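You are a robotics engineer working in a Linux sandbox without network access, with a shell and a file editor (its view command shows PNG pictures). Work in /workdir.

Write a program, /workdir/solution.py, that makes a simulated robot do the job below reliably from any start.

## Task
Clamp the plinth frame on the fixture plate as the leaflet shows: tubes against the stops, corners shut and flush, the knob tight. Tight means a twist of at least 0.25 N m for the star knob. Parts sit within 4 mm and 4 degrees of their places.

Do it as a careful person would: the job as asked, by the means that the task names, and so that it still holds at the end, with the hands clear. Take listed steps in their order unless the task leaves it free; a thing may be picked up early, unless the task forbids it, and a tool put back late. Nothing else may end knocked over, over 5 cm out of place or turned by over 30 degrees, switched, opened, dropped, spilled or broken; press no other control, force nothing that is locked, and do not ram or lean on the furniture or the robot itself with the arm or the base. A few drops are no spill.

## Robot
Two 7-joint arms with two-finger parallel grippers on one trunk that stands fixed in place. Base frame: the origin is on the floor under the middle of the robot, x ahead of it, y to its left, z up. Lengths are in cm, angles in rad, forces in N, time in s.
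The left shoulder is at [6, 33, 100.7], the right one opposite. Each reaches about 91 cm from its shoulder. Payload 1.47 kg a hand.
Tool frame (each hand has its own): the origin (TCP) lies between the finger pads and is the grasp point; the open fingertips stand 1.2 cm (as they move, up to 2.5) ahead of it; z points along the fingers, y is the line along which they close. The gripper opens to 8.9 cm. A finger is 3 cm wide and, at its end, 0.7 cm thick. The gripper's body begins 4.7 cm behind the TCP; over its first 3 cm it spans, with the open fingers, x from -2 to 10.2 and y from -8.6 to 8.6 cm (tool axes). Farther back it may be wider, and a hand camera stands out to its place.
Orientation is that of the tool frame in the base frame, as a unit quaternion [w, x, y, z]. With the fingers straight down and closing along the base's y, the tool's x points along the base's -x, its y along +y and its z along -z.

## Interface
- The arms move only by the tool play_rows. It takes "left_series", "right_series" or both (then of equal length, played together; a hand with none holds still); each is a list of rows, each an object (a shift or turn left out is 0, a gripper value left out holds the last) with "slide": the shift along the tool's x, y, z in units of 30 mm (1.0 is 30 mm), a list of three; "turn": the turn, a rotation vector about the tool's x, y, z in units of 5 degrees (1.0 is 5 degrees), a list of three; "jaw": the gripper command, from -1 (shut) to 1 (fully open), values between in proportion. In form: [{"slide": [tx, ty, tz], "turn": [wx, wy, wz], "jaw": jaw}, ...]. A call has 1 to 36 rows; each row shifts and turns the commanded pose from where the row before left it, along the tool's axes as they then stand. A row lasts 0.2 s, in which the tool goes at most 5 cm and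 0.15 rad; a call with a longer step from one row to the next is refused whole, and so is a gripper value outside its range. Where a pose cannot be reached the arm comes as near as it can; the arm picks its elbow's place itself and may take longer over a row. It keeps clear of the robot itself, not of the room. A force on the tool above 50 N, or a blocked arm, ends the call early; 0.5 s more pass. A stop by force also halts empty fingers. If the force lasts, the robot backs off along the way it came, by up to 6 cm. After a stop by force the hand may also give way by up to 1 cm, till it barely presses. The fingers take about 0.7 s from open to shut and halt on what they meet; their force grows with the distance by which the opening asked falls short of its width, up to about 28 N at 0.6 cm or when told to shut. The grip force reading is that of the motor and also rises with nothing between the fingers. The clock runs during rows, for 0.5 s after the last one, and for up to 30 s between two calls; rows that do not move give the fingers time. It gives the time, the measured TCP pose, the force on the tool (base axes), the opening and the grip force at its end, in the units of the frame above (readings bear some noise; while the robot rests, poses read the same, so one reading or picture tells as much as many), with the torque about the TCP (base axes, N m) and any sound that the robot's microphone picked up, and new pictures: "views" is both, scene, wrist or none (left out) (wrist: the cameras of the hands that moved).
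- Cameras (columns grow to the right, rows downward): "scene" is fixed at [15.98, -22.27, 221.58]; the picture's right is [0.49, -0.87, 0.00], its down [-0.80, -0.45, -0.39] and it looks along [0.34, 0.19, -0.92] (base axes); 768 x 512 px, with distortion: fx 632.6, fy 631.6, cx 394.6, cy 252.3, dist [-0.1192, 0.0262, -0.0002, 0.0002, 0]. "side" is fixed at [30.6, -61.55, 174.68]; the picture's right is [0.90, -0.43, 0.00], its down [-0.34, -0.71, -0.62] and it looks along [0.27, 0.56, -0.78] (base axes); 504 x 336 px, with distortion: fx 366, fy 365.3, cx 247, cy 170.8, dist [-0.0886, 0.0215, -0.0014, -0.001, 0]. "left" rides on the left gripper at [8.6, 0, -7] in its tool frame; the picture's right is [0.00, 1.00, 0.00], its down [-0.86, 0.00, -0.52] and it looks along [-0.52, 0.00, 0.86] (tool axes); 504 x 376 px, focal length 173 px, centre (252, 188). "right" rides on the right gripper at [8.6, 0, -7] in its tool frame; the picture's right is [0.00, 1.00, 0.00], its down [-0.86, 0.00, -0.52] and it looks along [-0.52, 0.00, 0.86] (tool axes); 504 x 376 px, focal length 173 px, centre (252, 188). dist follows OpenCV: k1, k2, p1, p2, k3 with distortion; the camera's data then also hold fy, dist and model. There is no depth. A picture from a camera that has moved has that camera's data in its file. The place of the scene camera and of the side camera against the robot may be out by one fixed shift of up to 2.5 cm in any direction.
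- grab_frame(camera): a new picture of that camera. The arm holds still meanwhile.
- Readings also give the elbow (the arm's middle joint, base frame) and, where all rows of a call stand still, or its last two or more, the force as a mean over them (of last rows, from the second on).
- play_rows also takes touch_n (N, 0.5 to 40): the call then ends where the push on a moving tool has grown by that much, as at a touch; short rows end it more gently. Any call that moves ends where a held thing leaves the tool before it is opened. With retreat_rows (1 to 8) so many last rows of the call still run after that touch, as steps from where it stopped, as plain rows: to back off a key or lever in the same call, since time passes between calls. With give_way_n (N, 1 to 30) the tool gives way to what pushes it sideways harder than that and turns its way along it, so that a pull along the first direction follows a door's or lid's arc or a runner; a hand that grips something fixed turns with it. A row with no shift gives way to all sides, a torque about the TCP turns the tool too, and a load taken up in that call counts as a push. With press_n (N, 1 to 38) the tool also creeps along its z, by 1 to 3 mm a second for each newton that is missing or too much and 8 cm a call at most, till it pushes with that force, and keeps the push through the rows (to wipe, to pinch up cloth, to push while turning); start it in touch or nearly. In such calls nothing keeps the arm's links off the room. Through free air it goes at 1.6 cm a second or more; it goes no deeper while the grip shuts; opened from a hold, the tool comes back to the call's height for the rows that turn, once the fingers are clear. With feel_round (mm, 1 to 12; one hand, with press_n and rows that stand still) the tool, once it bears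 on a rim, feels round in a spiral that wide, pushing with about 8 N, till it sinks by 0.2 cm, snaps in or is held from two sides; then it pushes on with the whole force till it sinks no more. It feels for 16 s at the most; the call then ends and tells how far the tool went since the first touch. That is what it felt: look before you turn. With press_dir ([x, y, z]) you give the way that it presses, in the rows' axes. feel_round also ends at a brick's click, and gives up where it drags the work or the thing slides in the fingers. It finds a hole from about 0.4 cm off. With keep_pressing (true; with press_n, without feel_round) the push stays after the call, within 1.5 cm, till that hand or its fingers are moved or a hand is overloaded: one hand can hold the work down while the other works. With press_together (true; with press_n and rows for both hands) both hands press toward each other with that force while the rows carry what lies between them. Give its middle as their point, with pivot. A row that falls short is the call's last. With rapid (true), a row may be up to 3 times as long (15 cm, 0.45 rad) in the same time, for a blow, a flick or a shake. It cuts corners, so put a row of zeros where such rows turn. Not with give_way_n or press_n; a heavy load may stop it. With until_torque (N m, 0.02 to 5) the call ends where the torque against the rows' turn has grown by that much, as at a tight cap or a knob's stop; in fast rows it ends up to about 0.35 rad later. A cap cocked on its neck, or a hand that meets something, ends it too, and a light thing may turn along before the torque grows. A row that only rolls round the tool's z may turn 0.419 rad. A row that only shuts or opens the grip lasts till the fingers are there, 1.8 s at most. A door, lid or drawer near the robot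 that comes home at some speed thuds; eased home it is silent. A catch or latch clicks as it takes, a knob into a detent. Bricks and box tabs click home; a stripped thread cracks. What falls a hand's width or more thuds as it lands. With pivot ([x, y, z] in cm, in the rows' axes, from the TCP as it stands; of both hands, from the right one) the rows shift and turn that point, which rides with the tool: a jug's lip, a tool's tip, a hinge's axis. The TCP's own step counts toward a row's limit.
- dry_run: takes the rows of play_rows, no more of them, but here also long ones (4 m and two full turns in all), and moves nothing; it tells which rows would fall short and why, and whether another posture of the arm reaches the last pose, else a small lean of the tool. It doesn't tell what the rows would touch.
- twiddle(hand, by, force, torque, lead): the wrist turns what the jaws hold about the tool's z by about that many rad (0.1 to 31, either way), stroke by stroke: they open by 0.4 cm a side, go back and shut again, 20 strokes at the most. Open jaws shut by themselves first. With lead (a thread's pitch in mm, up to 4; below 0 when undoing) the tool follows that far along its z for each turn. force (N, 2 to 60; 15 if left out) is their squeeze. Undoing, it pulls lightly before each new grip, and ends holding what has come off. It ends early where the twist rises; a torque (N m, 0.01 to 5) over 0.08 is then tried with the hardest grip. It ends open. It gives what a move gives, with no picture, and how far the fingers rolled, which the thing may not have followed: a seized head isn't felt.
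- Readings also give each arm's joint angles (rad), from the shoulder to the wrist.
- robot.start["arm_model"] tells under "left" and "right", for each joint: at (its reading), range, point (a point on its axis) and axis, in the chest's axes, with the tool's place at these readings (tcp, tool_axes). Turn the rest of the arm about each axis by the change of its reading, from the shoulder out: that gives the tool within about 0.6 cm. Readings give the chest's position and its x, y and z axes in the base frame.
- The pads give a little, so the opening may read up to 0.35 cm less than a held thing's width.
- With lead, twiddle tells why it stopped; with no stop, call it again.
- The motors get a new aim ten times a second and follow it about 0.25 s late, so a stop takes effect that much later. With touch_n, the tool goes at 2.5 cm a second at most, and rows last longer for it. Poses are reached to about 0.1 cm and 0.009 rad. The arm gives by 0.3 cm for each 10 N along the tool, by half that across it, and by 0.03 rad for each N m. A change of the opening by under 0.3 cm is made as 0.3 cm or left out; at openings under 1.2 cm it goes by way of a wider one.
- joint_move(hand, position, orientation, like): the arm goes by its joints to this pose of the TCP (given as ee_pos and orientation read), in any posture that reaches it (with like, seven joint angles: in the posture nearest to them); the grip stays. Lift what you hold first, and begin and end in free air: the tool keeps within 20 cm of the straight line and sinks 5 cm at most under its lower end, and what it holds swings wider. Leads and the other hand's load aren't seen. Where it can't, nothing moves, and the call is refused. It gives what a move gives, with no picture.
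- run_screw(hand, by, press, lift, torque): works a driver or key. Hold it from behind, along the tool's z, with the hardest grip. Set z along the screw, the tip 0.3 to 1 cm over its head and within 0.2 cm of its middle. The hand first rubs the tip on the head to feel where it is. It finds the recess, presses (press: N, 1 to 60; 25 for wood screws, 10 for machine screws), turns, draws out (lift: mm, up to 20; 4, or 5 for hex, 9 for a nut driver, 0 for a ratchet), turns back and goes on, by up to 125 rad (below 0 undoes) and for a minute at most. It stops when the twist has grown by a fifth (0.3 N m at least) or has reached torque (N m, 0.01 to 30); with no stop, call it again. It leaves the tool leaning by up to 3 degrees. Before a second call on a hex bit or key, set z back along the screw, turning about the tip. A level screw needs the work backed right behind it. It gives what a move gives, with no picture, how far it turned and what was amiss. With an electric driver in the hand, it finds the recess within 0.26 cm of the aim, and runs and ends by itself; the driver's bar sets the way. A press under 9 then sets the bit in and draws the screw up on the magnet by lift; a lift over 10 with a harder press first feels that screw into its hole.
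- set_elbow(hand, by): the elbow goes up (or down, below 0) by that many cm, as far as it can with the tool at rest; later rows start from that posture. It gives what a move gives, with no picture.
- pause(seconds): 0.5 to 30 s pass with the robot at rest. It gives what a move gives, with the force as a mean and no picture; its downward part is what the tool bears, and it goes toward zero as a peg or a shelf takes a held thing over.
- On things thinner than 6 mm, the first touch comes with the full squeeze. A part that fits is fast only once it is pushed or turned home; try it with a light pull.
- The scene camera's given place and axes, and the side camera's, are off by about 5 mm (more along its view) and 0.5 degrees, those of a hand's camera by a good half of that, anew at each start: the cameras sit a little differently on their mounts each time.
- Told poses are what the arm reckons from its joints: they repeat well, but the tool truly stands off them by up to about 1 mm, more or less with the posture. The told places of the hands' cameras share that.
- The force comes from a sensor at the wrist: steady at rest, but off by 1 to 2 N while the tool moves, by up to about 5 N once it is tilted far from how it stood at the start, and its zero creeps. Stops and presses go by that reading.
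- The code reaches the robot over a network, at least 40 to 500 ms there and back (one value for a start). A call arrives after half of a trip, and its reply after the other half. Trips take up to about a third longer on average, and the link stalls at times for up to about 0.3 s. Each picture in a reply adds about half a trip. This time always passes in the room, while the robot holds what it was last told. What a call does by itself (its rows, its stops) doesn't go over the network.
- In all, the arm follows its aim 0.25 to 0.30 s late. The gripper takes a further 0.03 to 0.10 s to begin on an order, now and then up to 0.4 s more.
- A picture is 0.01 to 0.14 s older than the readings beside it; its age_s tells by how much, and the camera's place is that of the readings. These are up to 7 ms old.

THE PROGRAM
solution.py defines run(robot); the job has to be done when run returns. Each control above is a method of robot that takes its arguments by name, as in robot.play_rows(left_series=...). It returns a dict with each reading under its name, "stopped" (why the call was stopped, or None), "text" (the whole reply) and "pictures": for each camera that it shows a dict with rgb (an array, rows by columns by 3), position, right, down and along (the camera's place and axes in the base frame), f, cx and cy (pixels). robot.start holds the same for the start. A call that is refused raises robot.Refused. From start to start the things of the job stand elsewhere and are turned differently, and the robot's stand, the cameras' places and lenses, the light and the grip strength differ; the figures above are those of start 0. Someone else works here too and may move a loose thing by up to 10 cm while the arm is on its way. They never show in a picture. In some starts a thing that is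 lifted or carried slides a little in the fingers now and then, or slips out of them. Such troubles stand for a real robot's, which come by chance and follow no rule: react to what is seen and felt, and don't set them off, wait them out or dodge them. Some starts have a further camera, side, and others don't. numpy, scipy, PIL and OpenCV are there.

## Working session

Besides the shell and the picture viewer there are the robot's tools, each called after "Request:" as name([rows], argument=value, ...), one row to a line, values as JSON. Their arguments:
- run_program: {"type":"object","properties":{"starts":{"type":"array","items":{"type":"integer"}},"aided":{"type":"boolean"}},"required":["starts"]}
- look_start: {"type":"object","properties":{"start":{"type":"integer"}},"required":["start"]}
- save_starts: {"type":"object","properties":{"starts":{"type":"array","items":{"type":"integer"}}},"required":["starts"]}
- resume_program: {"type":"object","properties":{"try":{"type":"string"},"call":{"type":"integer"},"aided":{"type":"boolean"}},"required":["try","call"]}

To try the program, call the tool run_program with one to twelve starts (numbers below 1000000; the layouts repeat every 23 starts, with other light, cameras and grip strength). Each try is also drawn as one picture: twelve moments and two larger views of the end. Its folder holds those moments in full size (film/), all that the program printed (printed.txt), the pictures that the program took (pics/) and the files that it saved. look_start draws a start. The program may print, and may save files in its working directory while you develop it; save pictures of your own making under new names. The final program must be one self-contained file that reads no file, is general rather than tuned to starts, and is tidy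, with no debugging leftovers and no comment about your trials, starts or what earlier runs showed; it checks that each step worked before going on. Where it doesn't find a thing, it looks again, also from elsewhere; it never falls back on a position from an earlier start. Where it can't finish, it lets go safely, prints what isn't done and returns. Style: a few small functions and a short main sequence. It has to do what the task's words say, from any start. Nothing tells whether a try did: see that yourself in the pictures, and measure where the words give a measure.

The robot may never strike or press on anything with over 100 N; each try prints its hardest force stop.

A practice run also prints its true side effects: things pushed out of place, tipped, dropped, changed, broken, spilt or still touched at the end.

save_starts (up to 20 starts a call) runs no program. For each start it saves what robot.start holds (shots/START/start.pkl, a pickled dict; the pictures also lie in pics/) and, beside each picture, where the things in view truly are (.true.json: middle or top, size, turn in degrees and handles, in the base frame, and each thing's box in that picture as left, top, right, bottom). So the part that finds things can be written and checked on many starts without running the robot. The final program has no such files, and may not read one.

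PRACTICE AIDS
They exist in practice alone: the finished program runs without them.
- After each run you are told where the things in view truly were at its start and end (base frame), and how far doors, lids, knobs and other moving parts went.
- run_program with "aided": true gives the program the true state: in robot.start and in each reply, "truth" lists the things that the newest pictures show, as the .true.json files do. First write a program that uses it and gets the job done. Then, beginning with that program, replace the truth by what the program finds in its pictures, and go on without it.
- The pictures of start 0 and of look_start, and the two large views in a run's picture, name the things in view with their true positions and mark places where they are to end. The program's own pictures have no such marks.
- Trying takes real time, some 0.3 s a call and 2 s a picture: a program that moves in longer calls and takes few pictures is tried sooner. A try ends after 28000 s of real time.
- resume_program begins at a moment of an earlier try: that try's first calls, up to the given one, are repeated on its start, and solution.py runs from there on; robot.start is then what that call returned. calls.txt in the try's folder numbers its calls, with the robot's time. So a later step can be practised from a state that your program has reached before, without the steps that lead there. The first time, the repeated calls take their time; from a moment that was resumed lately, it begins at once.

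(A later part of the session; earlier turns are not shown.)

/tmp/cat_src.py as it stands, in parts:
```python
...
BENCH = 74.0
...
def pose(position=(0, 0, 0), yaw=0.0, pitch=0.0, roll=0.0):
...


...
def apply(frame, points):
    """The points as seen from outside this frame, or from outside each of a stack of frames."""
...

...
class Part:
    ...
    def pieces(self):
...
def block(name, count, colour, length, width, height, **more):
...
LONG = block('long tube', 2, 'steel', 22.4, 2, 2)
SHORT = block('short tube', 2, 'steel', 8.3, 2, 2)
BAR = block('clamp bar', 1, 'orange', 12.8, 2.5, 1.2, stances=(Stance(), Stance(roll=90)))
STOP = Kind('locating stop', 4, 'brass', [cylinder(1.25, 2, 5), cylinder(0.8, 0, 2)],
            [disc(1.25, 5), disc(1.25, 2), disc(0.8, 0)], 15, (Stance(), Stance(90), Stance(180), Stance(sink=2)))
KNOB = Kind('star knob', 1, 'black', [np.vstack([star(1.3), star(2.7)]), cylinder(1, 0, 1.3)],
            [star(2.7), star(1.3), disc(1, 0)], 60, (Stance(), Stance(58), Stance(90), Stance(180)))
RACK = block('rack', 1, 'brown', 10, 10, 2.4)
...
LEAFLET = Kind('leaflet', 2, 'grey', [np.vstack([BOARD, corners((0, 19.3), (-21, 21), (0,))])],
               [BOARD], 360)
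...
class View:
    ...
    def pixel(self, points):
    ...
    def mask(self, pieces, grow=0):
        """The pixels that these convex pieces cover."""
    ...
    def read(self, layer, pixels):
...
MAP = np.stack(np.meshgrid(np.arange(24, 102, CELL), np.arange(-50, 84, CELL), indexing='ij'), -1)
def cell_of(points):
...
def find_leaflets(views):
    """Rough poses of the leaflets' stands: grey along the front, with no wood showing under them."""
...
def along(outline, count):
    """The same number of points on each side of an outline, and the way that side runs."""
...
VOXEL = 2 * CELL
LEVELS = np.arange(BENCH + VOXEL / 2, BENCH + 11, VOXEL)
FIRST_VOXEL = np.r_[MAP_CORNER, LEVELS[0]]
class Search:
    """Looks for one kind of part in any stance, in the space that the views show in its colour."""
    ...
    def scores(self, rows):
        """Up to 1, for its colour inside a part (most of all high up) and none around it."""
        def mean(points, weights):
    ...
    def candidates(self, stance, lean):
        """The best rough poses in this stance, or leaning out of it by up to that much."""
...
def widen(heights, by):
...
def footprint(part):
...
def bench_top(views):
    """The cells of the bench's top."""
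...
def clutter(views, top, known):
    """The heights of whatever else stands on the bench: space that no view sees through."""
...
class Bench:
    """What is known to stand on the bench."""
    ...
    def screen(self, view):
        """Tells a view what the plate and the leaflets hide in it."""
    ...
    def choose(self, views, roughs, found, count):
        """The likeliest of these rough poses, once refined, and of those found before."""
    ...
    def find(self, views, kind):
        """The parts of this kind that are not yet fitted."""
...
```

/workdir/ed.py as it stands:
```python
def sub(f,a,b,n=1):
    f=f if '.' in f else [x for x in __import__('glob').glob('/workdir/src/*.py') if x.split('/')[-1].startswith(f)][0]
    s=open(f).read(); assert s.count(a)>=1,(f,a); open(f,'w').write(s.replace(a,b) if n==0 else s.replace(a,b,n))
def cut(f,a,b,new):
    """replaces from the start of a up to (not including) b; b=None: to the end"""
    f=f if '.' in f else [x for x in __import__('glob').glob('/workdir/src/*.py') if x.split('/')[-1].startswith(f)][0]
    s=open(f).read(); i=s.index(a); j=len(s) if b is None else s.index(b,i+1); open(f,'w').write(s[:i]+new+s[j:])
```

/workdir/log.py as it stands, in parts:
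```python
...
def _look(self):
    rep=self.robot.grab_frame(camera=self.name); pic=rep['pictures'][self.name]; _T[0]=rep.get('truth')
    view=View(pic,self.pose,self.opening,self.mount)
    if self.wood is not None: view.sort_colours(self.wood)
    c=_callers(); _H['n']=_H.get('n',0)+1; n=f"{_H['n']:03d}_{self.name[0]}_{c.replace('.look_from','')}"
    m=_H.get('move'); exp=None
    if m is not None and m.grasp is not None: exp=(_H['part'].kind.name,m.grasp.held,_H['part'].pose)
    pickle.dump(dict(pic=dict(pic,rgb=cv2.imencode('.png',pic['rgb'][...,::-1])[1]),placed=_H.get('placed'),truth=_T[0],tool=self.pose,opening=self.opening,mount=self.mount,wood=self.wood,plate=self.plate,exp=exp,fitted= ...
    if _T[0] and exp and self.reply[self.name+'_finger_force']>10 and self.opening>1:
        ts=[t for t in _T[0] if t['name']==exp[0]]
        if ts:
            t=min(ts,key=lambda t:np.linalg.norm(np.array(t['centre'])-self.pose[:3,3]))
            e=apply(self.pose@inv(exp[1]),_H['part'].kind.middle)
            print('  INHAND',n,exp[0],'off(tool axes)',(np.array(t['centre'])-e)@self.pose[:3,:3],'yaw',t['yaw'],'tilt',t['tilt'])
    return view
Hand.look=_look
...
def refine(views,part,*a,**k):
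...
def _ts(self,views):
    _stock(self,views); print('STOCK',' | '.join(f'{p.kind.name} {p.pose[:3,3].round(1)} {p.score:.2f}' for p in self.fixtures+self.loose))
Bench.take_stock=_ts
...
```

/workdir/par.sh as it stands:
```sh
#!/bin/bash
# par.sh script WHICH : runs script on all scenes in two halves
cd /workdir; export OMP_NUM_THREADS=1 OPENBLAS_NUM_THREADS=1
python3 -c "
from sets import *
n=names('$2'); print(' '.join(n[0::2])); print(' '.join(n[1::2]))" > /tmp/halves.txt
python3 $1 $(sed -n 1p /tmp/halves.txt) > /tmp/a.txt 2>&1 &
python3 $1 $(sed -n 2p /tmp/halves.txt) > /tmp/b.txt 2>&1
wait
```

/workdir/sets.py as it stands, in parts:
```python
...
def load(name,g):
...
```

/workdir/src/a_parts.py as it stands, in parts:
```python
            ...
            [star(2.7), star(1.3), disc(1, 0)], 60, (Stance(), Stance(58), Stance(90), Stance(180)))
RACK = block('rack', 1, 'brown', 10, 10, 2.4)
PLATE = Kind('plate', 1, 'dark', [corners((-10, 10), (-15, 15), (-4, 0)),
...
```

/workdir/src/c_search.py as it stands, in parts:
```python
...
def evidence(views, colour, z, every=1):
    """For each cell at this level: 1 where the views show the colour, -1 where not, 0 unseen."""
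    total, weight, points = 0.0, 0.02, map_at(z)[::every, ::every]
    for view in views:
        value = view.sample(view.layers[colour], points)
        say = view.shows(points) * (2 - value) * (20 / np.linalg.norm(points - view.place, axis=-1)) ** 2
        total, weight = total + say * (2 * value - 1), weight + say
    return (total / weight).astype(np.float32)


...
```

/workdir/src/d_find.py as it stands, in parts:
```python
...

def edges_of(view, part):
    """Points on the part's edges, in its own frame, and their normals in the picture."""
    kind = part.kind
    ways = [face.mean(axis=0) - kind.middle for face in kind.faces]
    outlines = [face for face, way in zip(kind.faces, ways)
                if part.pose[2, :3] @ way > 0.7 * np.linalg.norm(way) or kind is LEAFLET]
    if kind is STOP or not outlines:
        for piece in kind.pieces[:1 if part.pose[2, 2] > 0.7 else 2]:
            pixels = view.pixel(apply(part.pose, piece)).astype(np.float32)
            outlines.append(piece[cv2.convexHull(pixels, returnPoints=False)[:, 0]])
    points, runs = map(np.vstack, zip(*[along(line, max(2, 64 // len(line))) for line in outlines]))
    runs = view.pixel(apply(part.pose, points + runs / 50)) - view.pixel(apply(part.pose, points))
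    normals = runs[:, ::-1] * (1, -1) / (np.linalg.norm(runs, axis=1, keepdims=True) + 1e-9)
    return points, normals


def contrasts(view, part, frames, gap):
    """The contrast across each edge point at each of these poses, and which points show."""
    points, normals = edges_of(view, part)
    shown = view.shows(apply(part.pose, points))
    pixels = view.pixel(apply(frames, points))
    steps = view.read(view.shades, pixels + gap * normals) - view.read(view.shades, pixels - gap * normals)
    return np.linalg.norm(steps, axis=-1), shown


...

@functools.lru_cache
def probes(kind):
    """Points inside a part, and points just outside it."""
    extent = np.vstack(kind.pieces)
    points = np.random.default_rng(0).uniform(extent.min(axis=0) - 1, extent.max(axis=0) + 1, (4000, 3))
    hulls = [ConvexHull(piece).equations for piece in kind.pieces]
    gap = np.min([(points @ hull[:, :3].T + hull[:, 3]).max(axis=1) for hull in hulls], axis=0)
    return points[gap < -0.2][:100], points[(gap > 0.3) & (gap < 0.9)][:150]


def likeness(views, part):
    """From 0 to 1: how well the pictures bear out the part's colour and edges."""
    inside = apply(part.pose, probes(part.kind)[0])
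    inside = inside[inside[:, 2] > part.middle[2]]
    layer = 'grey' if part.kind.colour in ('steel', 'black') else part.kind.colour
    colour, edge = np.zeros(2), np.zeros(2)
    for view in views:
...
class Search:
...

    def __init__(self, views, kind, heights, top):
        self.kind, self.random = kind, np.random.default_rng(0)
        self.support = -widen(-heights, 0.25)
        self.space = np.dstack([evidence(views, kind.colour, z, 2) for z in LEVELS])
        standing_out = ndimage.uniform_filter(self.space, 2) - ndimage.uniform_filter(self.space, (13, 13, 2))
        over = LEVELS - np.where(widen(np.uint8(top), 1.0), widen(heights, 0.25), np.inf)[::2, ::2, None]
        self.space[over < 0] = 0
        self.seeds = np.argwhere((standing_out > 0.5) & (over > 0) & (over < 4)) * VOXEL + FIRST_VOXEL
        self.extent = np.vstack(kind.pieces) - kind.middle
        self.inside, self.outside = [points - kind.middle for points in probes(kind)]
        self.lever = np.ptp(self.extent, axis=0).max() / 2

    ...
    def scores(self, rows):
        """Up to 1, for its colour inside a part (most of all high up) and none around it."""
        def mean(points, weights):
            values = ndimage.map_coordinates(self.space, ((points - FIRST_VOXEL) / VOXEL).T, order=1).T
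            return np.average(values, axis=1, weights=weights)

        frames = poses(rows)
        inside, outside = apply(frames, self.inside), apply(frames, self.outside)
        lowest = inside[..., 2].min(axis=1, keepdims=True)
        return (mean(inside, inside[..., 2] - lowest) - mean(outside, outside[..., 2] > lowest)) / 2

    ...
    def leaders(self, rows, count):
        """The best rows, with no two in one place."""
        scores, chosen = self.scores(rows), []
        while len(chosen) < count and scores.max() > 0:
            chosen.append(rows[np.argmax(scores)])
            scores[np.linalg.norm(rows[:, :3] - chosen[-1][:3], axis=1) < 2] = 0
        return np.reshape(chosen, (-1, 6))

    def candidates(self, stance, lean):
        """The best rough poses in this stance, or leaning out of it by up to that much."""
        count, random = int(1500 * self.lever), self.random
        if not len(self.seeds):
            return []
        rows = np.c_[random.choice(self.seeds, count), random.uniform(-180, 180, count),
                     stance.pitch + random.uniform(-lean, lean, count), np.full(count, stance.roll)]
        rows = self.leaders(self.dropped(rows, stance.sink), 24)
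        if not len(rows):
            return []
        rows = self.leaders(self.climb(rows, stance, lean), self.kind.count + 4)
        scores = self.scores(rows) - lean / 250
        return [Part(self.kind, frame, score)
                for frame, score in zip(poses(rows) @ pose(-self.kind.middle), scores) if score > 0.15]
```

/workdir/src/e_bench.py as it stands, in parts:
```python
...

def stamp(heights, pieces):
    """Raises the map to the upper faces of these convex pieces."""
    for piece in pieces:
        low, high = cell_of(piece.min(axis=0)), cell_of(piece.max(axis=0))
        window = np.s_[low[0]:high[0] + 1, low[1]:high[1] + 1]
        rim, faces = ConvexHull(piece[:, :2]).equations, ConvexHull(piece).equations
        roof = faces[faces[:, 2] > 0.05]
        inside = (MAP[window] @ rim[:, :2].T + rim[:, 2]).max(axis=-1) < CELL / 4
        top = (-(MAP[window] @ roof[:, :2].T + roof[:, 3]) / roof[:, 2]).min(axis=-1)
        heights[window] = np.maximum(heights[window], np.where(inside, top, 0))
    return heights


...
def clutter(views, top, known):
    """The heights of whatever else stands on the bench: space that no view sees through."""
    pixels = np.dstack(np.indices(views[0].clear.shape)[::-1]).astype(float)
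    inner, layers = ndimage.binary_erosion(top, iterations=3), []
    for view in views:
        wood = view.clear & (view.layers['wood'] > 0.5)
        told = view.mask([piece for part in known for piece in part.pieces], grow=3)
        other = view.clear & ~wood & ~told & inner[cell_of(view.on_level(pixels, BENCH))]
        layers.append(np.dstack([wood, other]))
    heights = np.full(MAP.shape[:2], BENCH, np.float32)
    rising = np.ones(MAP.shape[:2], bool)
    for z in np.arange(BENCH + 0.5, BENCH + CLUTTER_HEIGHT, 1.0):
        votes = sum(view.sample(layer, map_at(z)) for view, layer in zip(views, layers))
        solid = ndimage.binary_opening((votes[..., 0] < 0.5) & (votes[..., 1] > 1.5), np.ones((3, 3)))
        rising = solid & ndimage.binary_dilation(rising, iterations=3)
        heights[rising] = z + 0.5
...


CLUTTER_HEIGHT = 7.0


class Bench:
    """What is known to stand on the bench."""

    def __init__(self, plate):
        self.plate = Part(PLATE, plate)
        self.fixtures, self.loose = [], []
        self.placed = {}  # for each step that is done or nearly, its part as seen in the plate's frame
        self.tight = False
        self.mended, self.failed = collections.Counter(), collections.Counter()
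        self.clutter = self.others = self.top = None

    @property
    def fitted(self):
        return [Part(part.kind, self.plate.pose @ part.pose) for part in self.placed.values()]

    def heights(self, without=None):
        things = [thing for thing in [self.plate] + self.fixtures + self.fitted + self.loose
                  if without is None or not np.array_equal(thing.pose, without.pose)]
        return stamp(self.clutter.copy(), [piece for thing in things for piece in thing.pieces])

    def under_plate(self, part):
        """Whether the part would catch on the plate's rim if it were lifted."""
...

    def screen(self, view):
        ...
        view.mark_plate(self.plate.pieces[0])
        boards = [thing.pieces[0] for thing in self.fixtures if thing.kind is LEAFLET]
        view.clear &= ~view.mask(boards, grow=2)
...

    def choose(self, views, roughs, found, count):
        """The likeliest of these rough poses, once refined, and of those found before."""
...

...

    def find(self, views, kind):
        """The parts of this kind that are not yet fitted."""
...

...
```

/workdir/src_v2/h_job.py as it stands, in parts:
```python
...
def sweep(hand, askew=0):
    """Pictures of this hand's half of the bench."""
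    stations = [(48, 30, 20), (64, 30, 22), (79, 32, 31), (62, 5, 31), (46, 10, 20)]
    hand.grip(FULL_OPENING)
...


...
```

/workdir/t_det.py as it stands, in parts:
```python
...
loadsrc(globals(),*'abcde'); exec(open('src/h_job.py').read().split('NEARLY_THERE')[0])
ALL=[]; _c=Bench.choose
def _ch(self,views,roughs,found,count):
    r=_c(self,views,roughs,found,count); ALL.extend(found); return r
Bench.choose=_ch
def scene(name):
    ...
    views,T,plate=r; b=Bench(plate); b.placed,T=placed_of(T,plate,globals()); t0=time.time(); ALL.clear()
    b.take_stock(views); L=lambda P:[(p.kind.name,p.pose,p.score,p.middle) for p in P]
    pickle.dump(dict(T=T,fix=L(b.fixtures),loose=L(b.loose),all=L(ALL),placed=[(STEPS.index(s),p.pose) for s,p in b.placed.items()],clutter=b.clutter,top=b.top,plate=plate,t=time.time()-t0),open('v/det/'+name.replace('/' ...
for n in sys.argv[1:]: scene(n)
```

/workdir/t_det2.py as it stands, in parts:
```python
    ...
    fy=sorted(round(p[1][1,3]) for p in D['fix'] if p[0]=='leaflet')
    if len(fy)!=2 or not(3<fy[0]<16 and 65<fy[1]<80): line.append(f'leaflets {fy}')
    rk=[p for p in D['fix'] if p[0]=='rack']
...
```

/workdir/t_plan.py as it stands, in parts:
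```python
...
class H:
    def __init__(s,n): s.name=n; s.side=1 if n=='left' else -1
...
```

View /workdir/v/c.png

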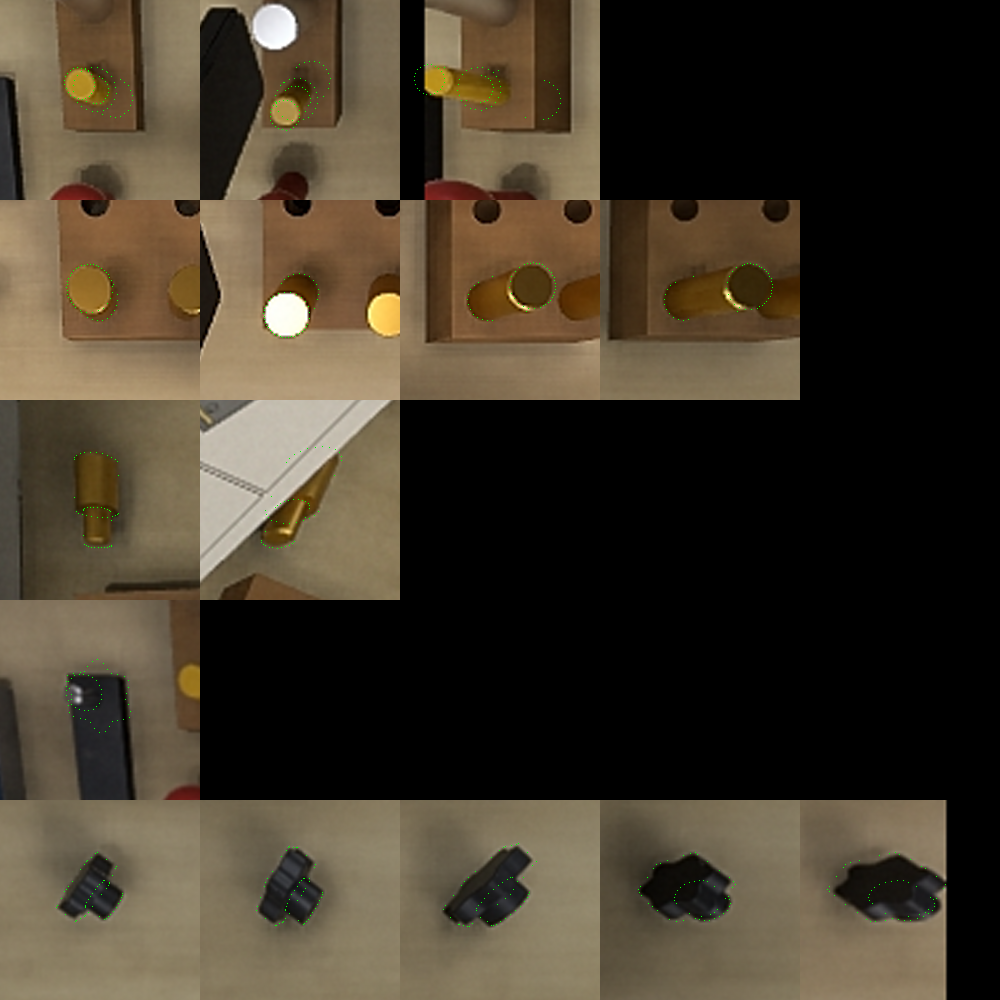

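```bash
cd /workdir; export OMP_NUM_THREADS=1 OPENBLAS_NUM_THREADS=1; python3 - <<'E'
from ed import *
cut('d_','@functools.lru_cache\ndef probes','    layer = ','''@functools.lru_cache
def probes(kind):
    """Points inside a part, points just outside it, and points inside its main piece."""
    extent = np.vstack(kind.pieces)
    points = np.random.default_rng(0).uniform(extent.min(axis=0) - 1, extent.max(axis=0) + 1, (4000, 3))
    hulls = [ConvexHull(piece).equations for piece in kind.pieces]
    gaps = [(points @ hull[:, :3].T + hull[:, 3]).max(axis=1) for hull in hulls]
    gap = np.min(gaps, axis=0)
    return points[gap < -0.2][:100], points[(gap > 0.3) & (gap < 0.9)][:150], points[gaps[0] < -0.2][:100]


def likeness(views, part):
    """From 0 to 1: how well the pictures bear out the part's colour and edges."""
    inside = apply(part.pose, probes(part.kind)[2])
    inside = inside[inside[:, 2] > np.median(inside[:, 2])]
''')
sub('d_',"for points in probes(kind)]","for points in probes(kind)[:2]]")
sub('d_',"(mean(inside, inside[..., 2] - lowest) - mean","(mean(inside, np.minimum(inside[..., 2] - lowest, 1.5)) - mean")
sub('d_',"scores = self.scores(rows) - lean / 250","scores = self.scores(rows) - lean / 250 - stance.pitch / 3000")
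cut('e_','    def choose(','    def find(','')
cut('e_','        for view in views:\n            alike',None,'''        alike = [piece for part in self.fitted + self.loose if part.kind.colour == kind.colour
                 for piece in part.pieces]
        for view in views:
            view.layers[kind.colour][view.mask(alike, grow=1)] = 0.5
        search, found = Search(views, kind, self.heights(), self.top), []
        for lean in (0, 30):
            for rough in (part for stance in kind.stances for part in search.candidates(stance, lean)):
                found.append(refine(views, rough, 0.8))
                found[-1].score = (found[-1].score + rough.score) / 2
            found = likeliest(found, count, 0.48)
            if sum(part.score > 0.72 for part in found) == count:
                break
        return found

    def take_stock(self, views):
        """Finds the loose parts anew. What else the first full count shows is never taken for one."""
        self.top = bench_top([self.screen(view) for view in views])
        if not self.leaflets:
            self.leaflets = [refine(views, rough, 0.8) for rough in likeliest(find_leaflets(views), 2, 0.3)]
        self.racks, self.loose, self.clutter = [], [], self.others
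        self.racks = self.find([self.screen(view) for view in views], RACK)
        for kind in PARTS:
            self.loose += self.find(views, kind)
        self.clutter = clutter(views, self.top, self.things)
        if self.others is BARE and not self.missing():
            self.others = self.clutter

    def missing(self):
        return sum(kind.count for kind in PARTS) - len(self.loose) - len(self.placed)
''')
sub('e_','''CLUTTER_HEIGHT = 7.0

''','''def likeliest(parts, count, least):
    """The parts with the best scores, no two of them in one place."""
    chosen, taken = [], np.zeros(MAP.shape[:2], bool)
    for part in sorted(parts, key=lambda part: -part.score):
        cells = footprint(part)
        if len(chosen) < count and part.score > least and taken[cells].mean() < 0.25:
            chosen.append(part)
            taken |= cells
    return chosen

''')
sub('e_','''def stamp(''','''CLUTTER_HEIGHT = 7.0
BARE = np.full(MAP.shape[:2], BENCH, np.float32)


def stamp(''')
sub('e_',"heights = np.full(MAP.shape[:2], BENCH, np.float32)\n    rising","heights = BARE.copy()\n    rising")
sub('e_',"self.fixtures, self.loose = [], []\n        self.placed","self.leaflets, self.racks, self.loose = [], [], []\n        self.placed")
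sub('e_',"self.clutter = self.others = self.top = None","self.top, self.clutter, self.others = None, BARE, BARE")
cut('e_','    def heights(','    def under_plate','''    @property
    def things(self):
        return [self.plate] + self.leaflets + self.racks + self.fitted + self.loose

    def heights(self, without=None):
        things = [thing for thing in self.things if without is None or not np.array_equal(thing.pose, without.pose)]
        return stamp(self.clutter.copy(), [piece for thing in things for piece in thing.pieces])

''')
cut('e_',"        boards = ","        return view","        view.clear &= ~view.mask([leaflet.pieces[0] for leaflet in self.leaflets], grow=2)\n")
sub('a_parts',"RACK = block(","PARTS = (LONG, SHORT, BAR, KNOB, STOP)\nRACK = block(")
sub('t_det.py',"""ALL=[]; _c=Bench.choose
def _ch(self,views,roughs,found,count):
    r=_c(self,views,roughs,found,count); ALL.extend(found); return r
Bench.choose=_ch""","""ALL=[]; _l=likeliest
def likeliest(parts,count,least):
    parts=list(parts); ALL.extend(parts); return _l(parts,count,least)""")
sub('t_det.py',"    b.take_stock(views);","""    if not T and not b.placed: return
    if name[0] not in 'LI':
        F=pickle.load(open('v/det/L%d.pkl'%(int(name.split('/')[1].split(':')[0])%23),'rb')); f='v/det/I'+name.split(':')[0].replace('/','_')+'.pkl'
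        if os.path.exists(f): F=pickle.load(open(f,'rb'))
        b.others=F['clutter']; b.leaflets=[Part(LEAFLET,p[1]) for p in F['fix'] if p[0]=='leaflet']
    b.take_stock(views);""")
sub('t_det.py',"L(b.fixtures)","L(b.leaflets+b.racks)")
sub('t_det2.py',"3<fy[0]<16","1<fy[0]<16")
sub('log.py',"self.fixtures+self.loose","self.leaflets+self.racks+self.loose")
E
rm v/det/*; ./par.sh t_det.py LI; tail -c 300 /tmp/a.txt /tmp/b.txt; python3 t_det2.py | cut -c1-260
```

```text
==> /tmp/a.txt <==

==> /tmp/b.txt <==
L18 sho@[47,42,75]t0 s0.73 e1.0 dt0
L2 sho@[43,37,75]t0 s0.68 e0.6 dt0
2 of 400 time 16
locating stop true [0.73 0.77 0.79 0.82] false [0.61 0.64 0.67]
long tube true [0.72 0.73 0.77 0.8 ] false [0.45 0.5  0.51]
short tube true [0.61 0.7  0.78 0.82] false [0.52 0.54 0.59]
clamp bar true [0.75 0.75 0.77 0.8 ] false [0.25 0.39 0.56]
star knob true [0.7  0.71 0.74 0.77] false [0.57 0.64 0.69]
```

```bash
cd /workdir; export OMP_NUM_THREADS=1 OPENBLAS_NUM_THREADS=1; python3 - <<'E'
from dev import *
out=[]
for f in sorted(glob.glob('v/det/[LI]*.pkl')):
    D=pickle.load(open(f,'rb'))
    for name in ('star knob','locating stop','short tube'):
        tr=min(p[2] for p in D['loose'] if p[0]==name)
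        fl=[p for p in D['all'] if p[0]==name and all(np.linalg.norm(p[3]-t['centre'])>5 for t in D['T'] if t['name']==name)]
        if fl: p=max(fl,key=lambda p:p[2]); out.append((round(tr-p[2],2),f[6:-4],name[:3],p[3].round().tolist(),round(np.degrees(np.arccos(np.clip(p[1][2,2],-1,1))))))
for o in sorted(out)[:8]: print(*o)
E
./par.sh t_det.py S; tail -c 300 /tmp/a.txt /tmp/b.txt; python3 t_det2.py | cut -c1-260
```

```text
0.07 L10 sho [65.0, 53.0, 75.0] 0
0.1 I015_17 loc [69.0, 46.0, 76.0] 180
0.11 I015_17 sta [68.0, 52.0, 76.0] 153
0.11 I016_28 loc [68.0, 46.0, 76.0] 180
0.11 L2 sta [44.0, 36.0, 78.0] 90
0.11 L20 sta [45.0, 26.0, 78.0] 90
0.12 I015_22 sta [90.0, 34.0, 78.0] 58
0.12 L4 sta [65.0, 43.0, 78.0] 58
==> /tmp/a.txt <==

==> /tmp/b.txt <==
015_0:082 sho@[62,-4,80]t17 MISS | FALSE sho 0.66@[59,49,82]
015_0:092 sho@[62,-4,80]t17 MISS | FALSE sho 0.68@[64,47,82]
015_14:071 sho@[62,17,79]t0 MISS | FALSE sho 0.70@[64,49,82]
015_14:084 loc@[64,19,80]t13 s0.76 e0.6 dt13 | sho@[62,17,79]t0 MISS | FALSE sho 0.67@[59,50,82]
015_14:097 sho@[62,17,79]t0 MISS | FALSE sho 0.69@[64,47,82]
016_23:064 sta@[53,0,79]t180 MISS | FALSE sta 0.57@[61,47,83]
016_26:049 cla@[58,10,80]t96 s0.73 e1.0 dt6
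016_27:034 loc@[77,-4,76]t123 s0.64 e1.9 dt33
016_27:049 loc@[77,-4,76]t123 s0.71 e1.4 dt33
016_27:064 loc@[77,-4,76]t123 s0.67 e1.3 dt33 | sho@[66,30,75]t134 s0.72 e0.4 dt44
016_28:123 loc@[65,17,78]t7 s0.66 e1.3 dt7 | loc@[65,18,78]t1 MISS
L18 sho@[47,42,75]t0 s0.73 e1.0 dt0
L2 sho@[43,37,75]t0 s0.68 e0.6 dt0
16 of 765 time 16
locating stop true [0.64 0.68 0.76 0.81] false [0.59 0.63 0.68]
long tube true [0.58 0.68 0.76 0.8 ] false [0.46 0.59 0.61]
short tube true [0.61 0.72 0.79 0.82] false [0.65 0.69 0.71]
clamp bar true [0.68 0.74 0.77 0.8 ] false [0.24 0.31 0.56]
star knob true [0.6  0.64 0.72 0.78] false [0.59 0.65 0.71]
```

```bash
cd /workdir; export OMP_NUM_THREADS=1 OPENBLAS_NUM_THREADS=1; python3 - <<'E'
from ed import *
sub('d_',"def __init__(self, views, kind, heights, top):\n        self.kind, self.random = kind, np.random.default_rng(0)","def __init__(self, views, kind, heights, where):\n        self.kind, self.where, self.random = kind, where, np.random.default_rng(0)")
cut('d_',"        over = LEVELS","        self.extent","""        over = LEVELS - widen(heights, 0.25)[::2, ::2, None]
        self.space[over < 0] = 0
        seeds = (standing_out > 0.5) & (over > 0) & (over < 4) & where[::2, ::2, None]
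        self.seeds = np.argwhere(seeds) * VOXEL + FIRST_VOXEL
""")
sub('d_',"scores, chosen = self.scores(rows), []","scores, chosen = self.scores(rows) * self.where[cell_of(rows)], []")
sub('e_',"self.heights(), self.top), []","self.heights(), self.top & (self.others == BENCH)), []")
sub('h_',"(48, 30, 20)","(45, 30, 20)")
E
./par.sh t_det.py S; tail -c 300 /tmp/a.txt /tmp/b.txt; python3 t_det2.py | cut -c1-260; cat t_plan.py
```

```text
==> /tmp/a.txt <==

==> /tmp/b.txt <==
015_0:092 sho@[62,-4,80]t17 MISS | FALSE sho 0.69@[64,47,82]
015_14:084 loc@[64,19,80]t13 s0.76 e0.6 dt13 | sho@[62,17,79]t0 MISS | FALSE sho 0.56@[53,79,77]
016_26:049 cla@[58,10,80]t96 s0.73 e1.0 dt6 | sta@[58,-26,76]t90 MISS | FALSE sta 0.59@[77,38,78]
016_26:062 sta@[58,-26,76]t90 MISS | FALSE sta 0.65@[35,22,76]
016_27:034 loc@[77,-4,76]t123 s0.64 e0.8 dt37
016_27:049 loc@[77,-4,76]t123 s0.66 e1.9 dt33
016_27:064 loc@[77,-4,76]t123 s0.67 e1.3 dt33 | sho@[66,30,75]t134 s0.72 e0.4 dt44
016_28:123 loc@[65,17,78]t7 s0.66 e1.2 dt7 | loc@[65,18,78]t1 MISS
L18 sho@[47,42,75]t0 s0.73 e1.0 dt0
L2 sho@[43,37,75]t0 s0.68 e0.6 dt0
14 of 765 time 16
locating stop true [0.64 0.67 0.76 0.81] false [0.58 0.63 0.67]
long tube true [0.57 0.68 0.76 0.8 ] false [0.44 0.5  0.57]
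short tube true [0.61 0.69 0.78 0.82] false [0.52 0.68 0.71]
clamp bar true [0.68 0.74 0.77 0.8 ] false [0.22 0.33 0.56]
star knob true [0.59 0.65 0.73 0.78] false [0.58 0.64 0.7 ]
from dev import *
import sys
loadsrc(globals(),'a','b','c','d','e','f','g')
K={k.name:k for k in (LONG,SHORT,BAR,STOP,KNOB,RACK,LEAFLET)}
class H:
    def __init__(s,n): s.name=n; s.side=1 if n=='left' else -1
hands=[H('left'),H('right')]
GOALS=[(STOP,pose((7.5,7.5,-2))),(STOP,pose((7.5,-7.5,-2))),(STOP,pose((2.5,12.5,-2))),(STOP,pose((2.5,-12.5,-2))),(LONG,pose((5.25,0,0),90)),(SHORT,pose((.1,10.25,0))),(SHORT,pose((.1,-10.25,0))),(LONG,pose((-5.05,0,0),90)),(BAR,pose((0,0,2))),(KNOB,pose((0,0,4.05)))]
def load(s):
    fx,lo,cl,top,plate=pickle.load(open(f'v/bench{s}.pkl','rb'))
    b=Bench(plate); b.fixtures=[Part(K[n],p) for n,p in fx]; b.loose=[Part(K[n],p) for n,p in lo]; b.clutter=cl; b.top=top
    return b
def desc(c):
    a,e=c.start@c.grasp.pose,c.end@c.grasp.held
    return '%s w%.1f pick %s h%.0f t%.0f -> %s h%.0f t%.0f'%(c.hand.name[0],c.grasp.width,np.round(a[:2,3]),*angles_of(a)[:2],np.round(e[:2,3]),*angles_of(e)[:2])
import collections; S=collections.namedtuple('S','kind place')
CL={4:(-.5,0,0),5:(-.5,-.5,0),6:(-.5,.5,0),7:(-.5,0,0)}
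if __name__=='__main__':
  for s in map(int,sys.argv[1:]):
    b=load(s); t0=time.time()
    for n,(k,g) in enumerate(GOALS):
        g0=g; g=b.plate.pose@g
        for it in range(4):
            opts=[(plan(b,hands,p,g,np.array(CL.get(n,(0,0,0)))),p) for p in b.loose if p.kind is k]
            if not opts: print(s,k.name,'missing'); break
            c,p=min(opts,key=lambda o:o[0].cost); cost,fin=c.cost,c.final
            if cost>=NO_WAY: print(s,k.name,'NO WAY',p.pose[:3,3]); b.loose.remove(p); b.done.append(S(k,g0)); break
            if cost>5 or not fin or it: print(s,k.name,'' if p.upright else 'lying','%.1f'%cost,desc(c),'' if fin else 'STAGE' if c.grasp.width else 'DRAG')
            p.pose=c.end
            if fin: b.loose.remove(p); b.done.append(S(k,g0)); break
    print(s,'time %.1f'%(time.time()-t0),flush=True)
```

```bash
cd /workdir; export OMP_NUM_THREADS=1 OPENBLAS_NUM_THREADS=1; python3 - <<'E'
from ed import *
sub('d_',"self.support = -widen(-heights, 0.25)","self.support = -widen(-np.where(where, heights, BENCH), 0.25)")
cut('e_',"        alike = [","        search, found","""        known = self.loose + [part for part in self.fitted if part.kind.colour == kind.colour]
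        for view in views:
            view.layers[kind.colour][view.mask([piece for part in known for piece in part.pieces], grow=1)] = 0.5
""")
cut('d_','def edges_of','def contrasts','''def with_normals(view, part, outlines):
    """Points on these outlines of the part, and the normals there in the picture."""
    points, runs = map(np.vstack, zip(*[along(line, max(2, 64 // len(line))) for line in outlines]))
    runs = view.pixel(apply(part.pose, points + runs / 50)) - view.pixel(apply(part.pose, points))
    return np.c_[points, runs[:, ::-1] * (1, -1) / (np.linalg.norm(runs, axis=1, keepdims=True) + 1e-9)]


def edges_of(view, part):
    """The edges of the faces that look up; for a stop, or with no such face, the silhouette too."""
    kind = part.kind
    ways = [face.mean(axis=0) - kind.middle for face in kind.faces]
    faces = [face for face, way in zip(kind.faces, ways)
             if part.pose[2, :3] @ way > 0.7 * np.linalg.norm(way) or kind is LEAFLET]
    edges = [with_normals(view, part, faces)] if faces else []
    if kind is STOP or not faces:
        pieces = kind.pieces[:1 if part.pose[2, 2] > 0.7 else 2]
        pixels = [np.float32(view.pixel(apply(part.pose, piece))) for piece in pieces]
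        rims = with_normals(view, part, [piece[cv2.convexHull(shown, returnPoints=False)[:, 0]]
                                         for piece, shown in zip(pieces, pixels)])
        body, spots = view.mask(part.pieces[:len(pieces)]), view.pixel(apply(part.pose, rims[:, :3]))
        edges.append(rims[view.read(body, spots + 2 * rims[:, 3:]) * view.read(body, spots - 2 * rims[:, 3:]) < 0.5])
    return np.hsplit(np.vstack(edges), [3])


''')
E
(python3 t_det.py 016/26:049 015/0:092 016/26:034 & python3 t_det.py 016/26:062 015/14:084 016/27:049; wait); python3 t_det2.py | head -n -6 | cut -c1-200;  python3 t_show.py 016/26:062@35,22,76 016/26:049@58,-26,76 015/14:084@62,17,79  016/27:049@77,-4,76
```

```text
015_0:092 sho@[62,-4,80]t17 s0.58 e0.9 dt17
015_14:084 loc@[64,19,80]t13 s0.64 e0.6 dt13 | sho@[62,17,79]t0 MISS | FALSE sho 0.56@[53,79,77]
016_26:034 cla@[58,10,80]t96 s0.64 e1.2 dt6
016_26:049 cla@[58,10,80]t96 s0.57 e1.0 dt6
016_27:034 loc@[77,-4,76]t123 s0.64 e0.8 dt37
016_27:049 loc@[77,-4,76]t123 s0.63 e1.8 dt33
016_27:064 loc@[77,-4,76]t123 s0.67 e1.3 dt33 | sho@[66,30,75]t134 s0.72 e0.4 dt44
016_28:123 loc@[65,17,78]t7 s0.66 e1.2 dt7 | loc@[65,18,78]t1 MISS
L18 sho@[47,42,75]t0 s0.73 e1.0 dt0
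L2 sho@[43,37,75]t0 s0.68 e0.6 dt0
016/26:062@35,22,76 [('sta', np.float64(0.41), [34.9, 22.3, 75.6], 58), ('sta', np.float64(0.41), [34.8, 21.9, 75.8], 90)]
016/26:049@58,-26,76 [('sta', np.float64(0.6), [58.3, -25.1, 75.8], 90), ('sta', np.float64(0.6), [58.3, -25.1, 75.8], 90)]
015/14:084@62,17,79 [('sho', np.float64(0.52), [61.0, 16.7, 79.0], 0), ('sho', np.float64(0.52), [61.0, 16.7, 79.0], 0)]
016/27:049@77,-4,76 [('loc', np.float64(0.63), [75.6, -3.9, 75.2], 90), ('loc', np.float64(0.63), [75.6, -3.9, 75.2], 90)]
```

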